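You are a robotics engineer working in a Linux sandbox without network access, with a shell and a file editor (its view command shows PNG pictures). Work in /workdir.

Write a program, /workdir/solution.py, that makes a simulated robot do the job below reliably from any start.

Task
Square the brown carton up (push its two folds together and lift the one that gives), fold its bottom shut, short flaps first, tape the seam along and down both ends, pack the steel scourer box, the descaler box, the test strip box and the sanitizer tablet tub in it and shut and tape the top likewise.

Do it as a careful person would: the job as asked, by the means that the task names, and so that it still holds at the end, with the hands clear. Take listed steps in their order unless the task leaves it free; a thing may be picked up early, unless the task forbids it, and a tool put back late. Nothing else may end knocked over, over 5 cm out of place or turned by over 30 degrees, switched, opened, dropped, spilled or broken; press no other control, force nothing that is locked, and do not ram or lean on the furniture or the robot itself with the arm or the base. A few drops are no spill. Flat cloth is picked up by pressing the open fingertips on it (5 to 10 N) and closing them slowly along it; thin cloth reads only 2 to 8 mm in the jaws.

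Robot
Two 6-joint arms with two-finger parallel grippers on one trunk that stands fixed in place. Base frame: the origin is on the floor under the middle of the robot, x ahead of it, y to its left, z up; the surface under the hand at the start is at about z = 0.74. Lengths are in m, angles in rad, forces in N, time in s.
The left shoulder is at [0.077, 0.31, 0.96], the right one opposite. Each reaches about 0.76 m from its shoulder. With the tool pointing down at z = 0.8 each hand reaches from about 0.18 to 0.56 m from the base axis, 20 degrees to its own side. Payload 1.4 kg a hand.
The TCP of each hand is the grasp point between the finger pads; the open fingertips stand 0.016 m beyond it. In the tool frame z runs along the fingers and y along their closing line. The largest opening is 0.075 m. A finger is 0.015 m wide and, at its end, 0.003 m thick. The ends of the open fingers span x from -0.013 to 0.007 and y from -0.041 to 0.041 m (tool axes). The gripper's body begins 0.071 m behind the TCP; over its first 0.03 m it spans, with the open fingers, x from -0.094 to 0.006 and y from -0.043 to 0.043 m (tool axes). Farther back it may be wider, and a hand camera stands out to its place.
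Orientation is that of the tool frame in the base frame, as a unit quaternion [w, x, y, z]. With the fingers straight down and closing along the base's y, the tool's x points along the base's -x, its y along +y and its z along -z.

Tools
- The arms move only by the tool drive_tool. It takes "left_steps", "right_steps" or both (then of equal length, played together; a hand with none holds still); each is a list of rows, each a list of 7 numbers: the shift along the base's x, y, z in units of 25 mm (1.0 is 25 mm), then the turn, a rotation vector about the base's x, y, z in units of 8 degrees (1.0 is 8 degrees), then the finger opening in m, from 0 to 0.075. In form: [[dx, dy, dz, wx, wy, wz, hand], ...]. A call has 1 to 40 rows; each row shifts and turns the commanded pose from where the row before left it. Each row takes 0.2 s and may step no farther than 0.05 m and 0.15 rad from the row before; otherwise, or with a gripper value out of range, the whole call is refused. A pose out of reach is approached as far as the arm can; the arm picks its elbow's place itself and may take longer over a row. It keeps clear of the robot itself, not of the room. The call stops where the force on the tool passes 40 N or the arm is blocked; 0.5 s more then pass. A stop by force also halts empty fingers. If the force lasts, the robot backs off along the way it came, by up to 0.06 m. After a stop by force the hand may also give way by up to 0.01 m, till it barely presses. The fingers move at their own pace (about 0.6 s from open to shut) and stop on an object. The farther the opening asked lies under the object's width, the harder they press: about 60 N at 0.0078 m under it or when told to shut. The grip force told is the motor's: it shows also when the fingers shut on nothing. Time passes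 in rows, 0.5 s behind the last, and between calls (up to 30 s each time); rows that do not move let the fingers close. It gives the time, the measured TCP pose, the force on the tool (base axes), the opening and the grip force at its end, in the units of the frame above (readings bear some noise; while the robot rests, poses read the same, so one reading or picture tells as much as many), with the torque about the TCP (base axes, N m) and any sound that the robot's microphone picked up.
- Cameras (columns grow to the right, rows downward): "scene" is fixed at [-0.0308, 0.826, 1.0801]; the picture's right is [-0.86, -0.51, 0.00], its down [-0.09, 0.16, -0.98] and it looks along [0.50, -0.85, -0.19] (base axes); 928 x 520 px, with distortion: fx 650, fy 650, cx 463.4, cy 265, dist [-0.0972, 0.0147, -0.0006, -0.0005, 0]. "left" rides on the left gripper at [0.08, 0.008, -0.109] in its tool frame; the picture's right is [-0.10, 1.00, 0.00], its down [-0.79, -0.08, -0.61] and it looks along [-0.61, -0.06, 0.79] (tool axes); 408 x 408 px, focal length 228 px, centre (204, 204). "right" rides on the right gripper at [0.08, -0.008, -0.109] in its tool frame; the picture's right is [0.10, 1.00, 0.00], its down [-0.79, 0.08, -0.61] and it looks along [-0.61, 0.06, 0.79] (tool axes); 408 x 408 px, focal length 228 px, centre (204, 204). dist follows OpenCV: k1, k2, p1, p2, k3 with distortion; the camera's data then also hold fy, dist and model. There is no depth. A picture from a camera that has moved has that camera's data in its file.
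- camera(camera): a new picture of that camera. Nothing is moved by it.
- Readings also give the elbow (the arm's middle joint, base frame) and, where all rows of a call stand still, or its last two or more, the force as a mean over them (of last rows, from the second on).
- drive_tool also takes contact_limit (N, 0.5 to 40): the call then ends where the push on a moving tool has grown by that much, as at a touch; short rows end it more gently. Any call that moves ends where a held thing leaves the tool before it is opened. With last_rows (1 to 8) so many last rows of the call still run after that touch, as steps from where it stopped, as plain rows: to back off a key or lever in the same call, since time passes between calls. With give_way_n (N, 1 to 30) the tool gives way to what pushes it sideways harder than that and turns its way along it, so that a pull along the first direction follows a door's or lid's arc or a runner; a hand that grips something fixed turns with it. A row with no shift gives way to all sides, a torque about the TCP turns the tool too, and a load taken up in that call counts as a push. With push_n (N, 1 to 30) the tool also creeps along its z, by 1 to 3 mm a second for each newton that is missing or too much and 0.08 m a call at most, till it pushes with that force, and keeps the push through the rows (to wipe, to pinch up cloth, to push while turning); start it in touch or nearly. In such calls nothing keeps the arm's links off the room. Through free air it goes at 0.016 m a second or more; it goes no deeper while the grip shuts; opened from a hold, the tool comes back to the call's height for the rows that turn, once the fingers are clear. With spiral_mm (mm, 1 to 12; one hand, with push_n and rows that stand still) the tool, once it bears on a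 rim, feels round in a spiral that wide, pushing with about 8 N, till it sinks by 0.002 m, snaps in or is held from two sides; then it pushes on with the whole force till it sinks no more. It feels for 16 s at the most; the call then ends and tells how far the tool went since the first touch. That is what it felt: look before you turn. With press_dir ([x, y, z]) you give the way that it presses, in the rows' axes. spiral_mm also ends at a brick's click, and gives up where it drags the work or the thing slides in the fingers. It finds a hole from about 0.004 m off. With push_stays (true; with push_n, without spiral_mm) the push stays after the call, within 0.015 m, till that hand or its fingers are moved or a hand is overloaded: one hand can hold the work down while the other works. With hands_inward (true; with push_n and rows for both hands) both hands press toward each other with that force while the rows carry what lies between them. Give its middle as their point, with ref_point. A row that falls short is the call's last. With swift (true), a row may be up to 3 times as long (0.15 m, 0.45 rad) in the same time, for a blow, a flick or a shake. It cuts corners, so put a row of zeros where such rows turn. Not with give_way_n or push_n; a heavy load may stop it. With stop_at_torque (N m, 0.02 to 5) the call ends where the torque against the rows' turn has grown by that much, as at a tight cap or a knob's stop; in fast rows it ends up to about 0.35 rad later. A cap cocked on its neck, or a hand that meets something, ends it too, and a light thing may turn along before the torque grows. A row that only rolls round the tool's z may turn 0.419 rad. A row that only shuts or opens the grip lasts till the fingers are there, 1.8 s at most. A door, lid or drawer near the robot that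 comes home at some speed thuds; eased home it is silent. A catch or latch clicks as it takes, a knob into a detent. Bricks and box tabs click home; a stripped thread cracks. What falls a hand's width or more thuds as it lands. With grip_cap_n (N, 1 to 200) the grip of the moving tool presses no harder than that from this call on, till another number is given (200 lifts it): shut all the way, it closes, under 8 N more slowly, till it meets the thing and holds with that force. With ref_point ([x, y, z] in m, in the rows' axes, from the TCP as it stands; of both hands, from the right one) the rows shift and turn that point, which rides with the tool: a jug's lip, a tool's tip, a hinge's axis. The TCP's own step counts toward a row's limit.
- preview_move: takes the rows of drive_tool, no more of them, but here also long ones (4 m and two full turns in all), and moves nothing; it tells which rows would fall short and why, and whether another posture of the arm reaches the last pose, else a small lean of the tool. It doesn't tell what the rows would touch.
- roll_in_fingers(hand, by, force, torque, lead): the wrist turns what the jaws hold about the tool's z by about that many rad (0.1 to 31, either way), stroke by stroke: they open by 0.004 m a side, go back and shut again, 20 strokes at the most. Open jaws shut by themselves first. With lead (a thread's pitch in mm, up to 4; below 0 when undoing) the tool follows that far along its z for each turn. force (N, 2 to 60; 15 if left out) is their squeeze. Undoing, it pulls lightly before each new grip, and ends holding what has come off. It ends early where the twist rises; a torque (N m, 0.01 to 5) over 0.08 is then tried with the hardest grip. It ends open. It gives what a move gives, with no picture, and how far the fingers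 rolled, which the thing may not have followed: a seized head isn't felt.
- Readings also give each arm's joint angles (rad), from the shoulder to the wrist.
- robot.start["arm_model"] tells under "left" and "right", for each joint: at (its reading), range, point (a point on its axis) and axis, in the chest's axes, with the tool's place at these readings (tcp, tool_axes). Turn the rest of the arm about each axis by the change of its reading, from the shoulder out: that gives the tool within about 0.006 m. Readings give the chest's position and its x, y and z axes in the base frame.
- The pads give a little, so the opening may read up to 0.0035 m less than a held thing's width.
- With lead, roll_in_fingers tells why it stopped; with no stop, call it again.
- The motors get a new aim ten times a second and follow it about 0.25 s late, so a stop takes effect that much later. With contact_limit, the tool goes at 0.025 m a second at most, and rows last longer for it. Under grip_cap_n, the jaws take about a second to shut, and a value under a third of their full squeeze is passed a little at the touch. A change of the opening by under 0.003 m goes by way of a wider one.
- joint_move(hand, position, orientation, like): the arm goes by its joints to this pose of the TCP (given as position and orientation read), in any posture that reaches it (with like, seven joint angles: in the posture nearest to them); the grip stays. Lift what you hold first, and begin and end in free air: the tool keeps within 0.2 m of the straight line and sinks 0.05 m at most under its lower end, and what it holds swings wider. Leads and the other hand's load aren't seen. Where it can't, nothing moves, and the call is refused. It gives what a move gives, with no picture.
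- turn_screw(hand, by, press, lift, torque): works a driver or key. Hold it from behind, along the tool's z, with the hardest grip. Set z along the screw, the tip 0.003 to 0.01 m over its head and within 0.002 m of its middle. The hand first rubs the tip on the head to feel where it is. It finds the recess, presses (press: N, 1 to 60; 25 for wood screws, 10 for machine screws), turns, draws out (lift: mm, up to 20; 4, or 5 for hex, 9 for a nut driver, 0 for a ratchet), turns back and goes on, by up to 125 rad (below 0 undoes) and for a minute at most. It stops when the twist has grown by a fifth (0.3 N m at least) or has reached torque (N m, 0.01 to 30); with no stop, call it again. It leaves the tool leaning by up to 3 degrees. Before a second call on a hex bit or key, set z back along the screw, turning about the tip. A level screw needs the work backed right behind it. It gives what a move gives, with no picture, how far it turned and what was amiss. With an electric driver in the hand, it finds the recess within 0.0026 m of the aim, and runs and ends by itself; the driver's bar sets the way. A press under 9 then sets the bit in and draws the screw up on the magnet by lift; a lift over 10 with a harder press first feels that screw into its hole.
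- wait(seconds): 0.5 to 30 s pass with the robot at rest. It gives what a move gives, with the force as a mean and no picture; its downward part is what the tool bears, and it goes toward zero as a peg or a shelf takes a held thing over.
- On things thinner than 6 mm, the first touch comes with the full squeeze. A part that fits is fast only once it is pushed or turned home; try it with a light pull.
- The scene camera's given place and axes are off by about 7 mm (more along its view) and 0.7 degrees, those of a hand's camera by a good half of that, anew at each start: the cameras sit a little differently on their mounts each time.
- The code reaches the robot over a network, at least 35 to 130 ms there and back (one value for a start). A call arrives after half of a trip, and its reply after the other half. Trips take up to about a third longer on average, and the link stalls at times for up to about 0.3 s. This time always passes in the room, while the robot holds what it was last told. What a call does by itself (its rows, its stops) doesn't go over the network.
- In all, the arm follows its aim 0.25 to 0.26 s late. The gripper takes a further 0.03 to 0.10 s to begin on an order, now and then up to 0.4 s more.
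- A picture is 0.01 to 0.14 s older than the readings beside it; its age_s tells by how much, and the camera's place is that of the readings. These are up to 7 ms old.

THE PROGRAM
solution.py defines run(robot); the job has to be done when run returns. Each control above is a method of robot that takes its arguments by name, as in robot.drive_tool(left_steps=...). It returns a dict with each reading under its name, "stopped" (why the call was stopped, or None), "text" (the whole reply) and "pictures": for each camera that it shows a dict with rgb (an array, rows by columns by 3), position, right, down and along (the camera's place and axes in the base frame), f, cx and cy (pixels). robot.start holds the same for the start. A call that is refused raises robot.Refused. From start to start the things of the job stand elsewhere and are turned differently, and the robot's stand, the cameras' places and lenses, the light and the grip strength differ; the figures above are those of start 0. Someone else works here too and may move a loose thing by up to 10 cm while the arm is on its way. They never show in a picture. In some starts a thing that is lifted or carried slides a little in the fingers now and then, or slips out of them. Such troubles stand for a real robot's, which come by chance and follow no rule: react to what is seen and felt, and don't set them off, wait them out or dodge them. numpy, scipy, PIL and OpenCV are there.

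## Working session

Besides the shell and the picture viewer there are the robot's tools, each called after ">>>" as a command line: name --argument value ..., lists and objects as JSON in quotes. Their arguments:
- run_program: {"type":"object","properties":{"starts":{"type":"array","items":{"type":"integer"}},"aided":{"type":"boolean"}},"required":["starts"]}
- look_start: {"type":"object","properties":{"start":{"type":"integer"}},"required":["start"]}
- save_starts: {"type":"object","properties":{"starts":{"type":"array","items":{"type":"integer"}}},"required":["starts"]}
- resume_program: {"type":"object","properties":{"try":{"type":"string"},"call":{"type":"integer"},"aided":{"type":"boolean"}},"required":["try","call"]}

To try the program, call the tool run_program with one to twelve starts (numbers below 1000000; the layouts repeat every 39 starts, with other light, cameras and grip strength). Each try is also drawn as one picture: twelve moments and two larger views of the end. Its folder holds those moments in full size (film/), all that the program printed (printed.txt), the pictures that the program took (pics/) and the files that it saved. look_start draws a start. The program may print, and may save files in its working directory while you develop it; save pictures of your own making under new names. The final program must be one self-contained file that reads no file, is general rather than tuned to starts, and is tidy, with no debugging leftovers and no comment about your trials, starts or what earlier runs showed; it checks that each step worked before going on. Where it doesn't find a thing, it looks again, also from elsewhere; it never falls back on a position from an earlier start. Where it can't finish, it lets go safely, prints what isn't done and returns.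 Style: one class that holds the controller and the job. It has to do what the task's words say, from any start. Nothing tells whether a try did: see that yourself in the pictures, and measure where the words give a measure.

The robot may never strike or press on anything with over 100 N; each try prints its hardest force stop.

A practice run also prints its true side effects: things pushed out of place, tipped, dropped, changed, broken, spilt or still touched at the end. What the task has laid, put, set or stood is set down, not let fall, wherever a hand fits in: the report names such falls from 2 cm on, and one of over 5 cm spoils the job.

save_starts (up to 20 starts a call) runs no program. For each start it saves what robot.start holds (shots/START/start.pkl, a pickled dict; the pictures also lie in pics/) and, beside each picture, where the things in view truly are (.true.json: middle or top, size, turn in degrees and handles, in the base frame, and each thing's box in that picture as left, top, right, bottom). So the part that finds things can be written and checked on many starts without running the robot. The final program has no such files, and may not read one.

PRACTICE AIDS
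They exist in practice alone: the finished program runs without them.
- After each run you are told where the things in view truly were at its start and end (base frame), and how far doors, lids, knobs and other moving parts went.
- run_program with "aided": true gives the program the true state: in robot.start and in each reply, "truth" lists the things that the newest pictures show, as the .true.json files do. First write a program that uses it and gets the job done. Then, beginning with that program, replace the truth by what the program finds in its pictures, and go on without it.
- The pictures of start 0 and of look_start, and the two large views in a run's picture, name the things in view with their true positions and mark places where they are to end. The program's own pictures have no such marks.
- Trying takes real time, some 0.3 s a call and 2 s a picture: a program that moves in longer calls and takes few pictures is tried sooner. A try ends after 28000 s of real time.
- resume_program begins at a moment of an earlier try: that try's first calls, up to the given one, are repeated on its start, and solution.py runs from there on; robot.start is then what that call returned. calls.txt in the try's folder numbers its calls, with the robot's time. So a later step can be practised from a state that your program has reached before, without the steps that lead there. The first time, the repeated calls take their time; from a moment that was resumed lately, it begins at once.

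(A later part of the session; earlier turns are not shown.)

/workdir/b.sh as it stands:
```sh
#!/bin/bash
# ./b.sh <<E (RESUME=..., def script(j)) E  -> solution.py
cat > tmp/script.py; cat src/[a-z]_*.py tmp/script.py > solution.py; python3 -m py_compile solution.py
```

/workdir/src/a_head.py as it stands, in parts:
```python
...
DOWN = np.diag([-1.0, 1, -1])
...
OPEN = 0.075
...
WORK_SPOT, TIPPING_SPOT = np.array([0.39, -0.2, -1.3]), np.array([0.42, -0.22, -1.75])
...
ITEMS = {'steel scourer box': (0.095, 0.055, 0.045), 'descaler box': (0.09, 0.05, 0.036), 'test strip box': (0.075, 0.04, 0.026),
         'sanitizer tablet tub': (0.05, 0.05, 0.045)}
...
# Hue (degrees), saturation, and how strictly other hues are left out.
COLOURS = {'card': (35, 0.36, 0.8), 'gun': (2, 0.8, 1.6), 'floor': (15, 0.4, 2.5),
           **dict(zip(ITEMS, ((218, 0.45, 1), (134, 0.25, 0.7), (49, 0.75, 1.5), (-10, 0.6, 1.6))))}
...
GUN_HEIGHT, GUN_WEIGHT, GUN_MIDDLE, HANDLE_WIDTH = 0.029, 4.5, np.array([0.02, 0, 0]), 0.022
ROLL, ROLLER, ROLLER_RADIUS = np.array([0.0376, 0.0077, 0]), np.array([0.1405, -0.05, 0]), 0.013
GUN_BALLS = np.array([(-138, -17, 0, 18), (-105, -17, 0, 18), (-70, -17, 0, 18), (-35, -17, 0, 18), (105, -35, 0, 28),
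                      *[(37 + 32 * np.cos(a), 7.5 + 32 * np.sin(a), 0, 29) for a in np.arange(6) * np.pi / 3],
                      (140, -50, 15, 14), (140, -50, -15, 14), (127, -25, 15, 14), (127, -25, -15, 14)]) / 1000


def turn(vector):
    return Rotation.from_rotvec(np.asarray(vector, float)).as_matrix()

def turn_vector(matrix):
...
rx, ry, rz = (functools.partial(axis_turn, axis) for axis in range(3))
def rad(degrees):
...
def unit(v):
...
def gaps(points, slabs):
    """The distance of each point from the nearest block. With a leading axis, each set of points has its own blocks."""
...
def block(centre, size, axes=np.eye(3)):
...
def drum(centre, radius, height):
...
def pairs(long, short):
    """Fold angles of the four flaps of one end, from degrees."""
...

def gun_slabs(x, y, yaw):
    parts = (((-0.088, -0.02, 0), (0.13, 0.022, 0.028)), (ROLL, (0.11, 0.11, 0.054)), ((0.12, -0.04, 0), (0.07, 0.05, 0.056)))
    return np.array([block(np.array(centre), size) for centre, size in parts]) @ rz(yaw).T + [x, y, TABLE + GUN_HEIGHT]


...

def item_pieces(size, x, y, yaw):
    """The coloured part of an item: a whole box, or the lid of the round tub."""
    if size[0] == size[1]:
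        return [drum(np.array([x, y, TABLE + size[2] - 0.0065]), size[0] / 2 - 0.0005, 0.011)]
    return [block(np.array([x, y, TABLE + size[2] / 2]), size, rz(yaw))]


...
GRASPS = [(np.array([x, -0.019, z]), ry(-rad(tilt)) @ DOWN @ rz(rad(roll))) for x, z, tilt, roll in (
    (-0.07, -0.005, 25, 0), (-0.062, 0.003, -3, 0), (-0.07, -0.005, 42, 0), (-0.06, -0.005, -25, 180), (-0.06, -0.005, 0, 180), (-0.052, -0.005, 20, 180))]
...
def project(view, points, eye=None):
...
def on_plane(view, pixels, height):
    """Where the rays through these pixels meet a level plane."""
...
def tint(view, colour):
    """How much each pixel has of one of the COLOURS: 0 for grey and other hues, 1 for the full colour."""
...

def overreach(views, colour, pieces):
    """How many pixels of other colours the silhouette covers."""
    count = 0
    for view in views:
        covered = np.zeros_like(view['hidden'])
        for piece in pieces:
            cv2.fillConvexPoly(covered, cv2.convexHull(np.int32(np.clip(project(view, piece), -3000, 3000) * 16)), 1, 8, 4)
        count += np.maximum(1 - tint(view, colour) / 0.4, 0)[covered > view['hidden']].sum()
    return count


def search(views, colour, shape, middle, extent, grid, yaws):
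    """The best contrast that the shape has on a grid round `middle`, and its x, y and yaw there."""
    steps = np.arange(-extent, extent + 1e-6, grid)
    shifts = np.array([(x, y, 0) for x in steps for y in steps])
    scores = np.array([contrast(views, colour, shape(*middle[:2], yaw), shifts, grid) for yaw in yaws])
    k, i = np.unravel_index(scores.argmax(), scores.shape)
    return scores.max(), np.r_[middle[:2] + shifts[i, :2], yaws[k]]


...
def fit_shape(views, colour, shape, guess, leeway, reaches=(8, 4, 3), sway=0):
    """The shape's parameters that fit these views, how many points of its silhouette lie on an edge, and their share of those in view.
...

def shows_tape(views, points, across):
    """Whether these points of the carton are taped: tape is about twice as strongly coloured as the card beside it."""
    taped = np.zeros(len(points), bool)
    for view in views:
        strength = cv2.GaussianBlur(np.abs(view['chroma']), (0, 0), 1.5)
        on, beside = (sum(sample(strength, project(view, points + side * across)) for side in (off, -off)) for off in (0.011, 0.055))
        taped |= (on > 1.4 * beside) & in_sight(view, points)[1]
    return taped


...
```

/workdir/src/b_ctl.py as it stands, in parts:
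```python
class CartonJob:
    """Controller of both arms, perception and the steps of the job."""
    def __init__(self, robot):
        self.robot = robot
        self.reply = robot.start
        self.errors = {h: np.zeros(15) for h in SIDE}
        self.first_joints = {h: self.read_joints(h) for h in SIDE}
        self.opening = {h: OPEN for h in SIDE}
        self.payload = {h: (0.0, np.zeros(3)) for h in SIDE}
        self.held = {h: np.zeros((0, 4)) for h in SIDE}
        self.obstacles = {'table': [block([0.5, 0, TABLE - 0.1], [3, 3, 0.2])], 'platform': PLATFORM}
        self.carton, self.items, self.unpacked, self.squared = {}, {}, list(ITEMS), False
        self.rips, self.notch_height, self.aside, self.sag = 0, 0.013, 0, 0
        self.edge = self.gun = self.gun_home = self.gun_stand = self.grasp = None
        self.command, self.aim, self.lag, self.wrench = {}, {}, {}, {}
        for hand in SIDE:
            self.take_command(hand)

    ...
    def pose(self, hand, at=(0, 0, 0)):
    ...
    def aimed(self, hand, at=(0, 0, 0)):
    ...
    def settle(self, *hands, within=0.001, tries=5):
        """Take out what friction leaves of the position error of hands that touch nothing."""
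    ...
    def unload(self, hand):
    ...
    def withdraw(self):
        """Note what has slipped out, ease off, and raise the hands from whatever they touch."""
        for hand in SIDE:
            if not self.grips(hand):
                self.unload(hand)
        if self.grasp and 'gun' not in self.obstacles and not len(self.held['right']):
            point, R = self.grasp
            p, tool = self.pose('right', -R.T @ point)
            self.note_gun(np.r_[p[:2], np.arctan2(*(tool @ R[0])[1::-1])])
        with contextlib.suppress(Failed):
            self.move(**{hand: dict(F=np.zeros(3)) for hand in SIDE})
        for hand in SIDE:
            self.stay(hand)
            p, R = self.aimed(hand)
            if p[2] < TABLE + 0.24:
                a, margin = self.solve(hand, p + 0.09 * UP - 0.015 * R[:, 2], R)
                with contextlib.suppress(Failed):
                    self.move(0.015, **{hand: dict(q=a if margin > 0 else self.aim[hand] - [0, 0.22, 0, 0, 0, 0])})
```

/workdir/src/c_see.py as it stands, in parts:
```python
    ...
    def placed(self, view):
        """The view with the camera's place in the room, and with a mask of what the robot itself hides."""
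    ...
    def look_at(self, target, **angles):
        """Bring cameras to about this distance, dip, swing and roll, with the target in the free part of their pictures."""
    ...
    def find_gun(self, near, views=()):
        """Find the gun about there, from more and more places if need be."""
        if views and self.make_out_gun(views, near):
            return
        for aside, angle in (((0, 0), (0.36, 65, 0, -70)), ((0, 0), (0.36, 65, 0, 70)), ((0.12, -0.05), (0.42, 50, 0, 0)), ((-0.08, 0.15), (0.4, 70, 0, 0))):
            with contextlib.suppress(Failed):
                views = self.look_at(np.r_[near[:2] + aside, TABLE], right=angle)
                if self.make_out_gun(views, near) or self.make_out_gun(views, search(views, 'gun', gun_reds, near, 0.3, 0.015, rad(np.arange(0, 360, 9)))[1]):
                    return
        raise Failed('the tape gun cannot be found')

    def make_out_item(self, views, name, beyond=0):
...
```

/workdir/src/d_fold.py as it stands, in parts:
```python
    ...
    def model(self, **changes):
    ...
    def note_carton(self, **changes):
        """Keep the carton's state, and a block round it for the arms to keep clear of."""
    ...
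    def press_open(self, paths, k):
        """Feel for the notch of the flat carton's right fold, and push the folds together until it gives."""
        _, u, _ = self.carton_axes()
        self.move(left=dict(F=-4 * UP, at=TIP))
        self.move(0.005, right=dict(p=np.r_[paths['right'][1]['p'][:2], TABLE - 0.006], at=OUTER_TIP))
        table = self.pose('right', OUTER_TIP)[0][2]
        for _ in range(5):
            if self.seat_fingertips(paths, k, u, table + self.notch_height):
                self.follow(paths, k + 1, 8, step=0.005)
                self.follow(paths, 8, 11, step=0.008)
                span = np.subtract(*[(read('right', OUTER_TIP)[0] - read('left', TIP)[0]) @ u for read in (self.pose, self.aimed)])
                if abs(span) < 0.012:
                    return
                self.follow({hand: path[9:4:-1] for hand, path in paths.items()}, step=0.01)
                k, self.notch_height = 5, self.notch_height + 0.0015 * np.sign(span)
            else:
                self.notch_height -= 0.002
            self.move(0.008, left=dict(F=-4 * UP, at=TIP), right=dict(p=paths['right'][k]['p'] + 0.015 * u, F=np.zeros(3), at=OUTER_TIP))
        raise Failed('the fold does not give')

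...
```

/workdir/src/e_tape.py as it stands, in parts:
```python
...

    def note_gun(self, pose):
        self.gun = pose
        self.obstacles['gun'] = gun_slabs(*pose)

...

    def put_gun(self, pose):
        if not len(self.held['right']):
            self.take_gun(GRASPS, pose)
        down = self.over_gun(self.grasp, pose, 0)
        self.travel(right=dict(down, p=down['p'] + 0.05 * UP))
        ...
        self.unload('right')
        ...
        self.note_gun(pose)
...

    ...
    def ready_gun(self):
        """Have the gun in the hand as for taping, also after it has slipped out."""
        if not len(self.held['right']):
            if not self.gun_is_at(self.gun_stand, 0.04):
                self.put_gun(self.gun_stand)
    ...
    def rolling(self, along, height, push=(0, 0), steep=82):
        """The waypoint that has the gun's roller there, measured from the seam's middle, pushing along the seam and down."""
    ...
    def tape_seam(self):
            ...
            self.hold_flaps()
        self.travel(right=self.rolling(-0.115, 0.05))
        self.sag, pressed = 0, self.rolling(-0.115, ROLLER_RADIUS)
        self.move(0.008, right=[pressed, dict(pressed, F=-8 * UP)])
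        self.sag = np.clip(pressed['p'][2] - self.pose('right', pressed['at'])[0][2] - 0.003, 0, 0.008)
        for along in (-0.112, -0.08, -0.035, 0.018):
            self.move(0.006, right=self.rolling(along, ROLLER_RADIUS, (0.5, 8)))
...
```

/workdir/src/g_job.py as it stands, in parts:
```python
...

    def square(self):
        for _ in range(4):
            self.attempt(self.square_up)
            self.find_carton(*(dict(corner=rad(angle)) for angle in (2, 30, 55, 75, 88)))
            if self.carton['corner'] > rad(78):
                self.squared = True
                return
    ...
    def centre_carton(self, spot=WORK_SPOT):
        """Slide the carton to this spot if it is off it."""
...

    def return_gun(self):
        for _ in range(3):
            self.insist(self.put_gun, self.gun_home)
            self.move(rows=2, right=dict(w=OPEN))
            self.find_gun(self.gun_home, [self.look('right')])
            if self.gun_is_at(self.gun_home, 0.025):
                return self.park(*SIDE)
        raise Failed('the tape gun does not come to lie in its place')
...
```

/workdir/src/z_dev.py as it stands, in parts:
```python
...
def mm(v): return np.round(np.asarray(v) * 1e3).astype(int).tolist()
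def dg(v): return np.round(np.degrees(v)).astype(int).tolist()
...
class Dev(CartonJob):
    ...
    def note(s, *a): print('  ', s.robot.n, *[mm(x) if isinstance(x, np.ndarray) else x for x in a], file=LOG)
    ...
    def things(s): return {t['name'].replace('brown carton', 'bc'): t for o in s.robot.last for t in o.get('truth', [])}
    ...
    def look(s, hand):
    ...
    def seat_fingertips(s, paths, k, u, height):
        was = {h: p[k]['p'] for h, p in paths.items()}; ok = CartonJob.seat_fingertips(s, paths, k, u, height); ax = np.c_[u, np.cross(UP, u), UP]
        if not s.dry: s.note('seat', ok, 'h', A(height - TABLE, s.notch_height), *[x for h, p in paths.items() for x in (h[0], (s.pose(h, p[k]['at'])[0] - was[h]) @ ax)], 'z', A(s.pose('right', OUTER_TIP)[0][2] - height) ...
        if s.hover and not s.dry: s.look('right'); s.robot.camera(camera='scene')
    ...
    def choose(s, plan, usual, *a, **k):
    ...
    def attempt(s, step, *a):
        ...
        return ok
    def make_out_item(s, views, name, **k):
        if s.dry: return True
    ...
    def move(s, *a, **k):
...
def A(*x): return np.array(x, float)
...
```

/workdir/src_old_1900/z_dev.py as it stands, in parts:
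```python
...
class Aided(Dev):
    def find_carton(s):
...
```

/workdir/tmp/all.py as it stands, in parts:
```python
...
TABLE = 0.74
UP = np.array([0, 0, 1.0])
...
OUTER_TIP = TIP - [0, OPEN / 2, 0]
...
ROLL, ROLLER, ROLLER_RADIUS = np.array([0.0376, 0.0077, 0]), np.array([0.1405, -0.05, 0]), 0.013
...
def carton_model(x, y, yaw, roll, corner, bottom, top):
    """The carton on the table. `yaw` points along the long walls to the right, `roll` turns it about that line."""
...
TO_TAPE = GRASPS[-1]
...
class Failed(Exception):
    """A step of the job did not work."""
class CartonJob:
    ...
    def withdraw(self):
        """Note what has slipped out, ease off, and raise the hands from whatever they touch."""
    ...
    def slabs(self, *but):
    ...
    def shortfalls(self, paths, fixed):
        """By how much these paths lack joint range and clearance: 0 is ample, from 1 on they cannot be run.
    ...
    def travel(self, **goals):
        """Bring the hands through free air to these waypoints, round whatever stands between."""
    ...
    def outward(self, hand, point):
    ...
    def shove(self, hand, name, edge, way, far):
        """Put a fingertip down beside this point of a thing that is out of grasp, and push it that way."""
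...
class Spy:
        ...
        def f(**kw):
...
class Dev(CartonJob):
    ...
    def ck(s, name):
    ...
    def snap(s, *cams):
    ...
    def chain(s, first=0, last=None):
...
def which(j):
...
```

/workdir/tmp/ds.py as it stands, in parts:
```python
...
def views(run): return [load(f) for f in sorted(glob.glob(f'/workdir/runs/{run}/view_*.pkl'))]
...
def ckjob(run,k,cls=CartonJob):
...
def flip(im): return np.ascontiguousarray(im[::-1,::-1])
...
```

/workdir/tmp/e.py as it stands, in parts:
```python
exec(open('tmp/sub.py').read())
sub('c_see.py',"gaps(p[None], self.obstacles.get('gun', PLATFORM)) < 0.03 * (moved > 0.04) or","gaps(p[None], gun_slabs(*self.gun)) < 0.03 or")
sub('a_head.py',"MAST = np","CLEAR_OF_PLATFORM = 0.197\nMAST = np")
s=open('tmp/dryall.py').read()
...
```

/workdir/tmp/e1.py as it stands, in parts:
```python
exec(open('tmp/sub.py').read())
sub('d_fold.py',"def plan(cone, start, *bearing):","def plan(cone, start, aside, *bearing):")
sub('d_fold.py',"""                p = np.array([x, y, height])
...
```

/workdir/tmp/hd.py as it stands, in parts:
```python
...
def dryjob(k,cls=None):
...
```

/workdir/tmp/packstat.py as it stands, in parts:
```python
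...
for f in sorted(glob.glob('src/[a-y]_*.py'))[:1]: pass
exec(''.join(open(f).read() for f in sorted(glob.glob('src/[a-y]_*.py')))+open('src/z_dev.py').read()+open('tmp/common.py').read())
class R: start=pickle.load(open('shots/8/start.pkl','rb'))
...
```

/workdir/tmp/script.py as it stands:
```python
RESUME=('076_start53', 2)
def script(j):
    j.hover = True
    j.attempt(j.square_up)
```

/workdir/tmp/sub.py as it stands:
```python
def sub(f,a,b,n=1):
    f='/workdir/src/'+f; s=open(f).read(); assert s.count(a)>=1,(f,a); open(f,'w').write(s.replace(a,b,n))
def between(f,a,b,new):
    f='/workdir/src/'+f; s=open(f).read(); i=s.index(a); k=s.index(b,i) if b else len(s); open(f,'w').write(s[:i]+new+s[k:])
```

```bash
cd /workdir; cat > tmp/e2.py <<'E'
exec(open('tmp/sub.py').read())
sub('g_job.py',"""    def square(self):
        for _ in range(4):""","""    def square(self):
        believed = dict(self.carton)
        self.find_carton()
        if np.abs(self.model() - carton_model(**believed))[::3, :, :2].max() < 0.008:
            self.note_carton(**believed)
        for _ in range(4):""")
sub('d_fold.py',"""        table = self.pose('right', OUTER_TIP)[0][2]
        for _ in range(5):
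            if self.seat_fingertips(paths, k, u, table + self.notch_height):""","""        height = np.clip(self.pose('right', OUTER_TIP)[0][2], TABLE - 0.007, TABLE + 0.007) + 0.013
        for _ in range(5):
            if self.seat_fingertips(paths, k, u, height):""")
sub('d_fold.py',"k, self.notch_height = 5, self.notch_height + 0.0015 * np.sign(span)","k, height = 5, height + 0.0015 * np.sign(span)")
sub('d_fold.py',"self.notch_height -= 0.002","height -= 0.002")
sub('b_ctl.py',"self.rips, self.notch_height, self.aside, self.sag = 0, 0.013, 0, 0","self.rips = self.aside = self.sag = 0")
sub('z_dev.py',"A(height - TABLE, s.notch_height)","A(height - TABLE)")
sub('e_tape.py',"""        self.travel(right=self.rolling(-0.115, 0.05))
        self.sag, pressed = 0, self.rolling(-0.115, ROLLER_RADIUS)
        self.move(0.008, right=[pressed, dict(pressed, F=-8 * UP)])
        self.sag = np.clip(pressed['p'][2] - self.pose('right', pressed['at'])[0][2] - 0.003, 0, 0.008)
        for along in (-0.112, -0.08, -0.035, 0.018):""","""        for start in (-0.113, -0.101):
            self.travel(right=self.rolling(start, 0.05))
            self.sag, pressed = 0, self.rolling(start, ROLLER_RADIUS)
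            self.move(0.008, right=[pressed, dict(pressed, F=-8 * UP)])
            sunk = pressed['p'][2] - self.pose('right', pressed['at'])[0][2]
            if sunk < 0.02:
                break
            self.move(0.008, right=[pressed, self.rolling(start - 0.01, 0.05)])
        else:
            raise Failed('the roller comes down beside the carton')
        self.sag = np.clip(sunk - 0.003, 0, 0.008)
        for along in (start + 0.003, -0.08, -0.035, 0.018):""")
E
python3 tmp/e2.py; grep -h -E "tape_seam \[-112" runs/076_start*/log.txt runs/074_start*/log.txt | awk '{print $5,$7,$8,$9}' | tr -d '[],' | awk '{print $2, $4+$1-13}' | sort -k2n | awk '{printf "(%s %s) ",$1,$2}'; echo
python3 - <<'E'
exec(open('tmp/ds.py').read())
ims=[]
for run,ns in (('071_start30',range(214,260)),('071_start16',range(142,200)),('070_start16',range(216,240))):
    c=0
    for v in views(run):
        t=v['truth'].get('red tape gun')
        if v['n'] in ns and t and v['hand']=='right' and c<5:
            c+=1; print(run,v['n'],v['tag'],t['centre'],t['yaw'],t['tilt'],t.get('box')); ims.append(flip(v['rgb']))
while len(ims)%5: ims.append(0*ims[0])
cv2.imwrite('tmp/o.png',np.vstack([np.hstack(ims[k:k+5]) for k in range(0,len(ims),5)])[...,::-1])
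E
```

```text
(-21 -45) (1 -8) (1 -8) (2 -8) (3 -8) (1 -7) (-3 -6) (0 -6) (0 -6) (1 -6) (2 -6) (2 -6) (-1 -5) (-2 -5) (-2 -5) (-3 -5) (-4 -5) (0 -5) (3 -5) (-1 -4) (-1 -4) (-3 -4) (-3 -4) (-4 -4) (-4 -4) (-4 -4) (-4 -4) (-5 -4) (0 -4) (1 -4) (-2 -3) (-2 -3) (-4 -3) (-4 -3) (0 -3) (0 -3) (-1 -2) (-1 -2) (-1 -2) (-1 -2) (-2 -2) (-2 -2) (-2 -2) (-2 -2) (-2 -2) (-3 -2) (-3 -2) (-5 -2) (-5 -2) (-8 -2) (0 -2) (0 -2) (2 -2) (3 -2) (-1 -1) (-2 -1) (-3 -1) (-4 -1) (-5 -1) (0 -1) (0 -1) (-1 0) (-1 0) (-2 0) (-3 0) (-3 0) (-3 0) (-5 0) (-7 0) (-7 0) (-8 0) (0 0) (-1 1) (-3 1) (-3 1) (-5 1) (-5 1) (1 1) (-2 2) (-4 2) (-5 2) 
071_start30 223 reach_gun [0.512, -0.422, 0.789] 89.0 90 None
071_start30 225 find_gun [0.512, -0.422, 0.789] 89.0 90 None
071_start30 227 find_gun [0.512, -0.422, 0.789] 89.0 90 None
071_start30 229 find_gun [0.512, -0.422, 0.789] 89.0 90 None
071_start30 231 find_gun [0.512, -0.422, 0.789] 89.0 90 None
071_start16 155 find_gun [0.35, -0.653, 0.767] 105.0 176 None
071_start16 171 find_gun [0.35, -0.653, 0.767] 105.0 176 None
071_start16 187 find_gun [0.35, -0.653, 0.767] 105.0 176 None
071_start16 199 find_gun [0.35, -0.653, 0.767] 105.0 176 None
070_start16 226 take_gun [0.588, -0.594, 0.769] 91.0 0 None
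070_start16 228 find_gun [0.588, -0.594, 0.769] 91.0 0 None
070_start16 230 find_gun [0.588, -0.594, 0.769] 91.0 0 None
```

View /workdir/tmp/o.png

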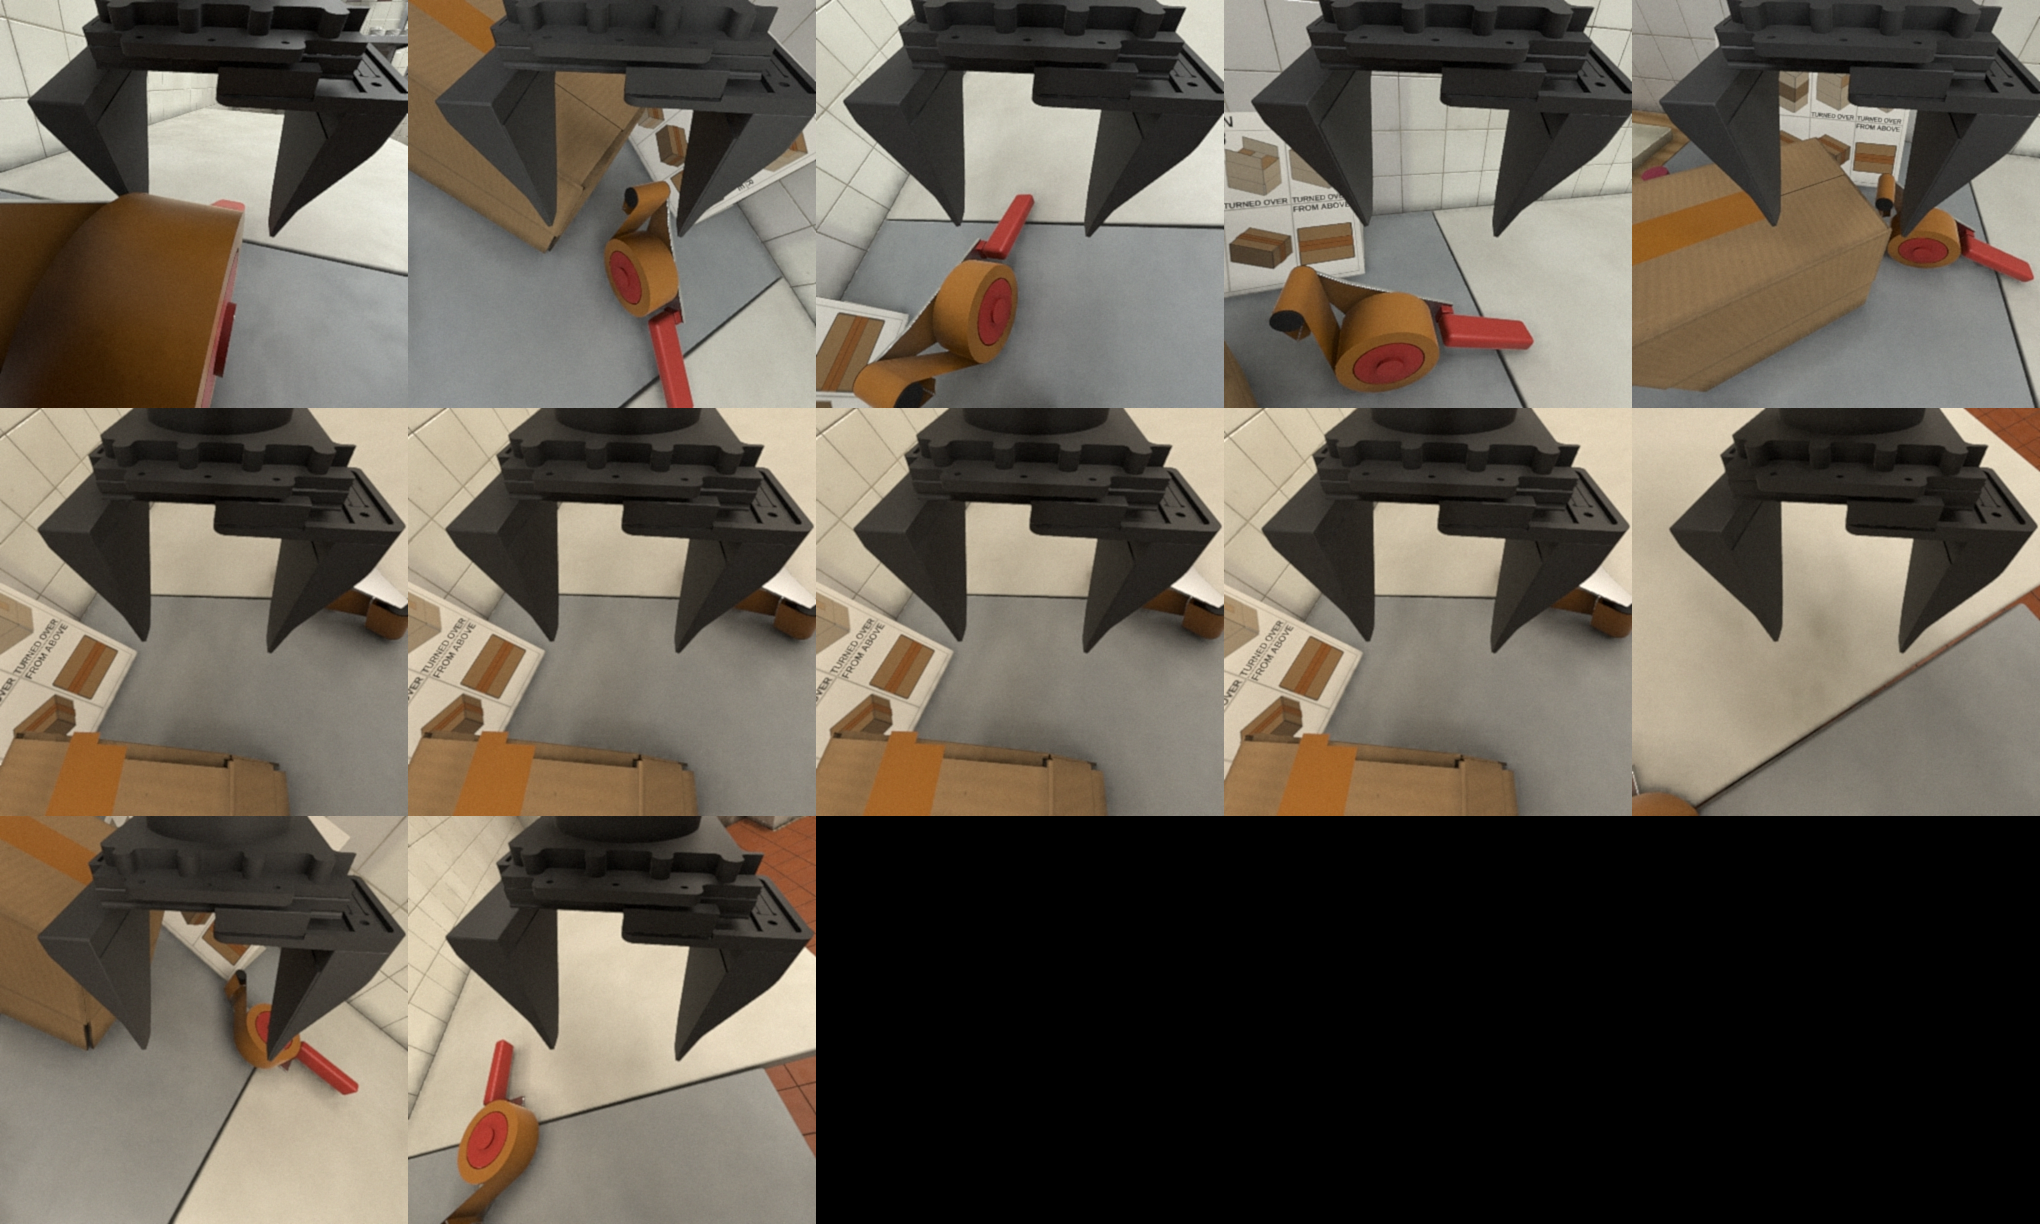

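```bash
cd /workdir; cat > tmp/e3.py <<'E'
exec(open('tmp/sub.py').read())
sub('a_head.py',"""ROLL, ROLLER, ROLLER_RADIUS = np.array([0.0376, 0.0077, 0]), np.array([0.1405, -0.05, 0]), 0.013
""","""HANDLE, ROLL, ROLLER, ROLLER_RADIUS = np.array([-0.0875, -0.02, 0]), np.array([0.0376, 0.0077, 0]), np.array([0.1405, -0.05, 0]), 0.013
""")
sub('a_head.py',"""(127, -25, 15, 14), (127, -25, -15, 14)]) / 1000
""","""(127, -25, 15, 14), (127, -25, -15, 14)]) / 1000

# How the gun can come to rest: for each roll about its handle, the rise of its nose (both in degrees) and its height.
RESTS = {0: (0, GUN_HEIGHT), 90: (6, 0.047), -90: (22, 0.049), 180: (4, 0.027)}
""")
sub('a_head.py',"'gun': (2, 0.8, 1.6),","'gun': (2, 0.8, 1.6), 'tape': (32, 0.85, 1.6),")
between('a_head.py',"def gun_slabs(","def item_pieces(",'''def gun_frame(x, y, yaw, roll=0):
    """The origin and the axes of the gun as it rests on the table."""
    rise, height = RESTS[roll]
    return np.array([x, y, TABLE + height]), rz(yaw) @ ry(-rad(rise)) @ rx(rad(roll))


def gun_slabs(*pose):
    origin, axes = gun_frame(*pose)
    parts = ((HANDLE, (0.13, 0.022, 0.028)), (ROLL, (0.11, 0.11, 0.054)), ((0.12, -0.04, 0), (0.07, 0.05, 0.056)))
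    return np.array([block(np.array(centre), size) for centre, size in parts]) @ axes.T + origin


def gun_reds(x, y, yaw, roll=0, hub=True):
    """The red parts of the tape gun: the hub of its roll, and its handle."""
    origin, axes = gun_frame(x, y, yaw, roll)
    parts = [drum(ROLL + 0.0245 * UP, 0.0375, 0.001)] * bool(hub) + [block(HANDLE, (0.127, 0.021, 0.027))]
    return [part @ axes.T + origin for part in parts]


''')
between('a_head.py',"def overreach(","def search(views",'''def silhouette(view, pieces):
    """The pixels that these pieces cover and the robot does not hide."""
    covered = np.zeros_like(view['hidden'])
    for piece in pieces:
        cv2.fillConvexPoly(covered, cv2.convexHull(np.int32(np.clip(project(view, piece), -3000, 3000) * 16)), 1, 8, 4)
    return covered > view['hidden']


def overreach(views, colour, pieces):
    """How many pixels of other colours the silhouette covers."""
    return sum(np.maximum(1 - tint(view, colour) / 0.4, 0)[silhouette(view, pieces)].sum() for view in views)


''')
sub('a_head.py',"def shows_tape(",'''def shows_hub(view, *pose):
    origin, axes = gun_frame(*pose)
    return (view['eye'][0] - origin) @ axes[:, 2] > 0.04


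def likeness(view, *pose):
    """How much of the gun's red and of its tape is where this pose has them, as a share of the handle's area."""
    origin, axes = gun_frame(*pose)
    red, tape = (np.clip(3 * tint(view, colour) - 1.2, 0, 1) for colour in ('gun', 'tape'))
    reds = silhouette(view, gun_reds(*pose, shows_hub(view, *pose)))
    roll = silhouette(view, [drum(ROLL, 0.055, 0.05) @ axes.T + origin]) & ~reds
    return ((2 * red - 1)[reds].sum() + (tape - red)[roll].sum() / 2) * (np.linalg.norm(view['eye'][0] - origin) / view['f']) ** 2 / 0.003


def fallen_guns(views):
    """Each way in which a red patch in these views may be the gun's handle: the mean likeness, the pose and the roll."""
    for view in views:
        _, labels, stats, _ = cv2.connectedComponentsWithStats(np.uint8(tint(view, 'gun') > 0.5) * (1 - view['hidden']))
        for label, roll in itertools.product(1 + np.flatnonzero(stats[1:, 4] > 100), RESTS):
            origin, axes = gun_frame(0, 0, 0, roll)
            handle = origin + axes @ HANDLE
            spots = on_plane(view, np.argwhere(labels == label)[:, ::-1], handle[2])[:, :2]
            variances, ways = np.linalg.eigh(np.cov(spots.T))
            if 0.05 < np.sqrt(12 * variances[1]) < 0.2 and variances[1] > 3 * variances[0]:
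                for yaw in np.arctan2(*ways[::-1, 1]) + np.array([0, np.pi]):
                    guess = np.r_[spots.mean(0) - (rz(yaw) @ handle)[:2], yaw]
                    shape = functools.partial(gun_reds, roll=roll, hub=shows_hub(view, *guess, roll))
                    pose, _, _ = fit_shape([view], 'gun', shape, guess, (0.02, 0.02, 0.2), (12, 6, 3))
                    yield np.mean([likeness(each, *pose, roll) for each in views]), pose, roll


def shows_tape(''')
sub('c_see.py',"""        raise Failed('the tape gun cannot be found')
""","""        self.gun_astray = True
        raise Failed('the tape gun cannot be found')

    def seek_gun(self):
        \"\"\"Find the gun wherever it has fallen; tells its roll, which is 0 if it lies right side up.\"\"\"
        for place in (self.gun[:2], (0.42, -0.55), (0.55, -0.4), (0.3, -0.42), (0.33, -0.75), (0.58, -0.7), (0.55, -0.15), (0.3, -0.05)):
            views = []
            for angle in ((0.42, 68, 0, 0), (0.36, 55, -25, -50), (0.36, 55, 25, 50)):
                with contextlib.suppress(Failed):
                    views += self.look_at(np.r_[place, TABLE], right=angle)
                match, pose, roll = max(fallen_guns(views), key=lambda guess: guess[0], default=(0, None, 0))
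                if match < 0.3:
                    break
                place = gun_slabs(*pose, roll)[:2].mean((0, 1))[:2]
            if match > 0.7:
                self.note_gun(pose, roll)
                return roll
        raise Failed('the tape gun is lost')
""")
sub('b_ctl.py',"""            self.note_gun(np.r_[p[:2], np.arctan2(*(tool @ R[0])[1::-1])])
""","""            self.note_gun(np.r_[p[:2], np.arctan2(*(tool @ R[0])[1::-1])])
            self.gun_astray = True
""")
sub('b_ctl.py',"self.carton, self.items, self.unpacked, self.squared = {}, {}, list(ITEMS), False","self.carton, self.items, self.unpacked = {}, {}, list(ITEMS)\n        self.squared = self.gun_astray = False")
between('e_tape.py',"    def note_gun(","    def put_gun(",'''    def note_gun(self, pose, roll=0):
        self.gun = pose
        self.obstacles['gun'] = gun_slabs(*pose, roll)

    def gun_is_at(self, pose, within):
        return np.linalg.norm((self.gun - pose)[:2]) < within and np.cos(self.gun[2] - pose[2]) > np.cos(rad(13))

    def over_gun(self, grasp, pose, back, roll=0):
        (point, R), (origin, axes) = grasp, gun_frame(*pose, roll)
        return dict(p=origin + axes @ (point - back * R[:, 2]), R=axes @ R)

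    def has_room(self, grasp, *poses):
        """Whether the hand has room to hold the gun in this way at each of these poses."""
        path = [dict(self.over_gun(grasp, pose, back), w=0.06, apart=True) for pose in poses for back in (0.07, 0)]
        return self.shortfalls(dict(right=path), self.slabs('gun')).max() < 0.9

    def shove_gun(self):
        """Push a gun that is out of grasp toward its stand."""
        roll = self.obstacles['gun'][1].mean(0)
        way = unit(np.r_[self.gun_stand[:2], roll[2]] - roll)
        self.shove('right', 'gun', roll - 0.055 * way, way, 0.09)

    def reach_gun(self, grasps, to):
        """Bring the hand over the gun, ready for the first of these grasps that has room there and where it is to go, and tell which that is."""
        grasps = [grasp for grasp in grasps if self.has_room(grasp, to)]
        for looks in range(8 if grasps else 0):
            believed, grasp = self.gun, next((grasp for grasp in grasps if self.has_room(grasp, self.gun)), None)
            if grasp:
                self.travel(right=dict(self.over_gun(grasp, believed, 0.07), w=OPEN))
            elif looks:
                self.shove_gun()
            self.find_gun(believed, [self.look('right')])
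            if grasp and self.gun_is_at(believed, 0.009):
                return grasp
        raise Failed('the tape gun cannot be reached')

    def lift_gun(self, grasp, width):
        """Shut the fingers on the handle, which is that wide between them, and lift the gun."""
        self.settle('right', within=0.0015, tries=3)
        self.move(rows=3, right=dict(w=0))
        if abs(self.reply['right_width'] - width) > 0.004:
            self.move(rows=3, right=dict(w=0.06))
            raise Failed("the tape gun's handle is not in the fingers")
        point, R = self.grasp = grasp
        self.payload['right'] = GUN_WEIGHT, R.T @ (GUN_MIDDLE - point)
        self.held['right'] = np.c_[(GUN_BALLS[:, :3] - point) @ R, GUN_BALLS[:, 3]]
        del self.obstacles['gun']
        self.move(0.01, right=dict(p=self.aimed('right')[0] + 0.05 * UP))

    def take_gun(self, grasps, to):
        grasp = self.reach_gun(grasps, to)
        if self.gun_home is None:
            self.gun_home = self.gun
        self.move(0.015, right=[dict(self.over_gun(grasp, self.gun, back), w=0.06) for back in (0.05, 0)])
        self.lift_gun(grasp, HANDLE_WIDTH)

    def tip_gun(self, roll, to):
        """Take the gun as it lies at this roll, and lay it aside turned most of the way to the other one, on to which it settles."""
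        point, before, after = HANDLE + [0.025, 0, 0], gun_frame(0, 0, 0, roll)[1], gun_frame(0, 0, 0, to)[1]
        usual = self.gun_stand[:2] + [0.05, -0.07]
        x, y, _ = self.outward('right', np.r_[usual, 0])
        yaw = np.arctan2(y, x) + rad(roll - to)
        rim = np.r_[gun_slabs(0, 0, 0)[0] - gun_frame(0, 0, 0)[0], drum(ROLL, 0.055, 0.054), drum(ROLLER, ROLLER_RADIUS, 0.056)]

        def plan(reverse, tilt, share, swing, *place):
            R = rx(-rad(roll)) @ ry(-rad(tilt)) @ DOWN @ rz(rad(reverse))
            axes = rz(yaw + rad(swing)) @ turn(share * turn_vector(after @ before.T)) @ before
            down = np.r_[place, TABLE - (rim @ axes[2]).min()] + axes @ point
            take = [dict(self.over_gun((point, R), self.gun, back, roll), w=OPEN, apart=True, avoid=self.obstacles['gun'][1:]) for back in (0.09, 0)]
            leave = [dict(p=down - back * axes @ R[:, 2] + lift * UP, R=axes @ R, w=0.036, avoid=self.obstacles['table'])
                     for back, lift in ((0, 0.06), (0, 0), (0.05, 0.005), (0.06, 0.1))]
            return dict(right=take + leave)

        plans = [(*self.choose(functools.partial(plan, reverse), [0, 0.87, 0, *usual], [15, 0.035, 12, 0.02, 0.02], but=['gun'], tries=3), reverse)
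                 for reverse in (0, 180)]
        x, worst, reverse = min(plans, key=lambda each: each[1])
        if worst > 1:
            return self.shove_gun()
        over, at, above, down, *away = plan(reverse, *x)['right']
        self.travel(right=over)
        self.move(0.012, right=at)
        self.lift_gun((point, gun_frame(*self.gun, roll)[1].T @ at['R']), HANDLE_WIDTH + 0.005 * (abs(roll) == 90))
        self.travel(right=dict(above, w=0))
        self.move(0.008, right=dict(down, w=0))
        self.unload('right')
        self.note_gun(np.r_[x[3:], yaw + rad(x[2])], to)
        self.move(rows=3, right=down)
        self.move(0.012, right=away)

    def recover_gun(self):
        """After the gun has slipped out, find it and lay it right side up."""
        for _ in range(7):
            if not self.gun_astray or len(self.held['right']):
                return
            roll = self.seek_gun()
            if roll:
                self.attempt(self.tip_gun, roll, 90 * (roll == 180))
            self.gun_astray = bool(roll)
        raise Failed('the tape gun does not come right side up')

''')
sub('e_tape.py',"""    def put_gun(self, pose):
        if not len""","""    def put_gun(self, pose):
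        self.recover_gun()
        if not len""")
sub('e_tape.py',"""also after it has slipped out.\"\"\"
""","""also after it has slipped out.\"\"\"
        self.recover_gun()
""")
sub('g_job.py',"""    def return_gun(self):
        for _ in range(3):
""","""    def return_gun(self):
        home = gun_slabs(*self.gun_home).reshape(-1, 3)
        if gaps(home, np.array(self.obstacles['carton'])).min() < 0.025 or not any(self.has_room(grasp, self.gun, self.gun_home) for grasp in GRASPS):
            if not self.unpacked and not len(self.held['right']):
                self.centre_carton(WORK_SPOT + [0, 0.1, 0])
        for _ in range(3):
""")
sub('z_dev.py',"    def make_out_item(s, views, name, **k):","""    def seek_gun(s):
        if s.dry: return s.fake_roll
        n = s.robot.n; roll = CartonJob.seek_gun(s); t = s.things().get('red tape gun')
        s.note('seek', roll, s.robot.n - n, 'calls', s.gun[:2], dg(s.gun[2]), *(['true', A(*t['centre']), t['yaw'], 'tilt', t['tilt']] if t else []))
        return roll
    def make_out_item(s, views, name, **k):""")
E
python3 tmp/e3.py; cat tmp/hd.py | head -40; cat > tmp/t12.py <<'E'
exec(open('tmp/ds.py').read())
for run,ns in (('071_start30',(225,227,229,231)),('070_start16',(228,230))):
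    j=ckjob(run,2); V=[j.placed(v) for v in views(run) if v['n'] in ns]
    t=V[0]['truth']['red tape gun']; print(t['centre'],t['yaw'])
    for vs in [[v] for v in V]+[V[:3]]:
        t0=time.time(); G=sorted(fallen_guns(vs),key=lambda g:-g[0])
        print([v['n'] for v in vs],'%.1fs'%(time.time()-t0),[(round(g[0],2),mm(g[1][:2]),dg(g[1][2]),g[2]) for g in G[:3]])
    v=V[1]; ch=v['chroma']; m=(abs(ch)>.6)&(abs(np.angle(ch)-rad(30))<rad(12)); print('tape',np.degrees(np.angle(ch[m].mean())),abs(ch[m].mean()),m.sum())
E
python3 tmp/t12.py
```

```text
import os; os.environ["OPENBLAS_NUM_THREADS"]="1"
import sys,glob
RESUME=None; OFFLINE=True
exec(compile(''.join(open(f).read() for f in sorted(glob.glob('/workdir/src/[a-z]_*.py'))),'/workdir/tmp/all.py','exec')); open('/workdir/tmp/all.py','w').write(''.join(open(f).read() for f in sorted(glob.glob('/workdir/src/[a-z]_*.py'))))
class R0: start=pickle.load(open('/workdir/shots/8/start.pkl','rb'))
L=pickle.load(open('/workdir/tmp/lay.pkl','rb'))
def parked(j):
    for h in SIDE: j.aim[h]=rad([25*SIDE[h],0,78,72,0,0])
def gripped():
    f=sys._getframe()
    while f:
        if f.f_code.co_name=='take_gun': return .022
        if 'size' in f.f_locals and f.f_code.co_name=='carry_item': return f.f_locals['size'][1]
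        f=f.f_back
    return 0.
class Fake:
    Refused=RuntimeError; time=0
    def __init__(s,k=8): s.start=pickle.load(open(f'/workdir/shots/{k}/start.pkl','rb'))
    def state(s):
        o=dict(s.start,stopped=None,text='t:',t=s.time); J=s.J
        for h,sd in SIDE.items():
            a=J.aim[h]; g=-sd; o[h+'_joint angles']=[g*a[0],a[1],0,a[2],a[3],np.pi/2-g*a[4],g*a[5]]; o[h+'_width']=max(J.opening[h],gripped())
        return o
    def drive_tool(s,**k): s.time+=.6+.2*max(len(v) for n,v in k.items() if 'steps' in n); return s.state()
    def wait(s,seconds): s.time+=seconds; return s.state()
    def joint_move(s,**k): return s.state()
    def camera(s,camera): return s.start
def dryjob(k,cls=None):
    r=Fake(k); j=r.J=(cls or Dev)(Spy(r,0)); j.dry=True; T=L[k]; parked(j); j.reply=r.state()
    for h in SIDE: j.command[h]=forward(h,j.aim[h])[:2]
    x,y=T['m'][:2]; j.note_carton(x=x,y=y,yaw=rad(T['yaw']),roll=-np.pi/2,corner=rad(2),bottom=np.zeros(4),top=np.zeros(4))
    for n in ITEMS: j.note_item(n,A(*T[n]['centre'][:2],TABLE),rad(T[n]['yaw']),ITEMS[n])
    g=T.get('red tape gun',{}); j.note_gun(A(*g['centre'][:2],rad(g['yaw'])) if 'centre' in g else A(x+.04,y-.28,0))
    t=T.get('blue tea towel',{}); j.edge=max(.162,t['centre'][0]-.192 if 'centre' in t else x-.2); j.obstacles['leaflet']=leaflet(max(x+.25,.575),y-.03,-np.pi/2)
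    return j
[0.512, -0.422, 0.789] 89.0
[225] 0.5s [(np.float64(3.69), [513, -420], 90, -90), (np.float64(3.06), [554, -433], 80, 180), (np.float64(2.79), [536, -432], 80, 90)]
[227] 0.2s [(np.float64(3.42), [510, -427], 90, -90), (np.float64(2.36), [560, -435], 76, 180), (np.float64(2.14), [539, -433], 78, 90)]
[229] 0.4s [(np.float64(4.46), [512, -426], 90, -90), (np.float64(2.98), [556, -430], 80, 180), (np.float64(2.81), [537, -430], 81, 90)]
[231] 0.2s [(np.float64(3.13), [512, -420], 90, -90), (np.float64(1.92), [572, -429], 72, 180), (np.float64(1.78), [551, -427], 75, 90)]
[225, 227, 229] 1.2s [(np.float64(3.75), [512, -426], 90, -90), (np.float64(3.62), [510, -427], 90, -90), (np.float64(3.61), [513, -420], 90, -90)]
tape 30.392315802177656 0.6846409754556619 7616
[0.588, -0.594, 0.769] 91.0
[228] 0.2s [(np.float64(1.64), [596, -775], 269, 180), (np.float64(1.62), [583, -597], 94, 0), (np.float64(1.48), [627, -605], 97, 180)]
[230] 0.2s [(np.float64(4.88), [584, -602], 90, 0), (np.float64(2.71), [593, -594], 96, -90), (np.float64(1.45), [586, -782], 266, 180)]
[228, 230] 0.5s [(np.float64(3.11), [584, -602], 90, 0), (np.float64(2.88), [583, -597], 94, 0), (np.float64(1.75), [593, -594], 96, -90)]
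tape 25.79131783716085 0.6579482058289782 5778
```

```bash
cd /workdir; python3 - <<'E'
exec(open('tmp/sub.py').read())
sub('a_head.py',"'tape': (32, 0.85, 1.6)","'tape': (29, 0.8, 1.6)")
sub('c_see.py',"if match < 0.3:","if match < 0.5:")
sub('c_see.py',"if match > 0.7:","if match > 1.2:")
s=open('tmp/hd.py').read()
s=s.replace("        if f.f_code.co_name=='take_gun': return .022\n","        if f.f_code.co_name=='take_gun': return .022\n        if f.f_code.co_name=='tip_gun': return .024\n")
open('tmp/hd.py','w').write(s)
E
cat > tmp/t13.py <<'E'
exec(open('/workdir/tmp/hd.py').read())
class D(Dev):
    def shove(s,hand,name,edge,way,far):
        Dev.shove(s,hand,name,edge,way,far); s.log+='s'
k=int(sys.argv[1])
for x,y in ((.51,-.45),(.35,-.65),(.3,-.5),(.55,-.6)):
 for roll in (90,-90,180):
  print(k,x,y,roll,end=': ')
  for yaw in range(0,360,60):
    j=dryjob(k,D); j.log=''; j.chain(1,2); j.squared=True; j.note_carton(x=.39,y=-.2,yaw=-1.3,corner=np.pi/2,roll=-np.pi,bottom=pairs(90,90)); j.note_gun(A(x,y,rad(yaw)),roll); j.worst={}
    if gaps(j.obstacles['gun'].reshape(-1,3),j.slabs('gun','table')).min()<0: print('-',end=' '); continue
    try: j.tip_gun(roll,90*(roll==180)); print('ok'+j.log,end=' ')
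    except Failed as e: print('F'+j.log+str(e)[9:22],end=' ')
  print(flush=True)
E
(timeout 100 python3 tmp/t13.py 8 > tmp/a.txt 2>&1 & timeout 100 python3 tmp/t13.py 1 > tmp/b.txt 2>&1; wait); cat tmp/a.txt tmp/b.txt
```

```text
8 0.51 -0.45 90: ok ok - oks ok oks 
8 0.51 -0.45 -90: ok ok oks oks ok - 
8 0.51 -0.45 180: ok ok ok ok ok - 
8 0.35 -0.65 90: ok ok oks oks ok ok 
8 0.35 -0.65 -90: ok ok oks ok ok ok 
8 0.35 -0.65 180: ok ok ok ok ok ok 
8 0.3 -0.5 90: ok ok ok ok oks ok 
8 0.3 -0.5 -90: ok ok ok ok ok ok 
8 0.3 -0.5 180: ok ok ok ok ok ok 
8 0.55 -0.6 90: ok oks oks oks oks ok 
8 0.55 -0.6 -90: ok Fno room for t Fno room for t oks oks ok 
8 0.55 -0.6 180: ok oks oks oks - ok 
1 0.51 -0.45 90: ok ok - oks ok oks 
1 0.51 -0.45 -90: ok ok oks oks ok - 
1 0.51 -0.45 180: ok ok ok ok ok - 
1 0.35 -0.65 90: ok ok oks oks ok ok 
1 0.35 -0.65 -90: ok ok oks ok ok ok 
1 0.35 -0.65 180: ok ok ok ok ok ok 
1 0.3 -0.5 90: ok ok ok ok oks ok 
1 0.3 -0.5 -90: ok ok ok ok ok ok 
1 0.3 -0.5 180: ok ok ok ok ok ok 
1 0.55 -0.6 90: ok oks oks oks oks ok 
1 0.55 -0.6 -90: ok Fno room for t Fno room for t oks oks ok 
1 0.55 -0.6 180: ok oks oks oks oks ok 
```

```bash
cd /workdir; ./b.sh <<'E'
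RESUME=None
def script(j):
    k = which(j)
    if k == 14: return j.chain(0, 3)
    j.chain(0, 2)
    if k in (0, 2, 3):
        for a, b in {0: [(0, 90)], 2: [(0, -90)], 3: [(0, 90), (90, 180)]}[k]:
            if a: j.seek_gun()
            j.tip_gun(a, b); t = j.snap('scene', 'right').get('red tape gun'); j.note('tipped', a, b, t and (t['centre'], t['yaw'], t['tilt']))
        j.gun_astray = True
    else:
        j.take_gun([TO_TAPE], j.gun_stand)
        was = dict(j.carton); j.carton.update(x=.39, y=-.3, yaw=-1.3, roll=-np.pi, corner=np.pi/2, bottom=pairs(90, 90))
        to = j.rolling(*{6: (-.17, -.065), 7: (-.2, .03), 8: (-.17, .05), 9: (-.18, -.065)}[k], steep={6: 82, 7: 70, 8: 82, 9: 60}[k]); j.carton = was
        j.travel(right=to); j.move(rows=3, right=dict(w=.06)); j.unload('right'); j.withdraw()
        t = j.snap('scene', 'right').get('red tape gun'); j.note('dropped', t and (t['centre'], t['yaw'], t['tilt']))
    j.ck('d')
    j.return_gun()
E
```

```text
(no output)
```

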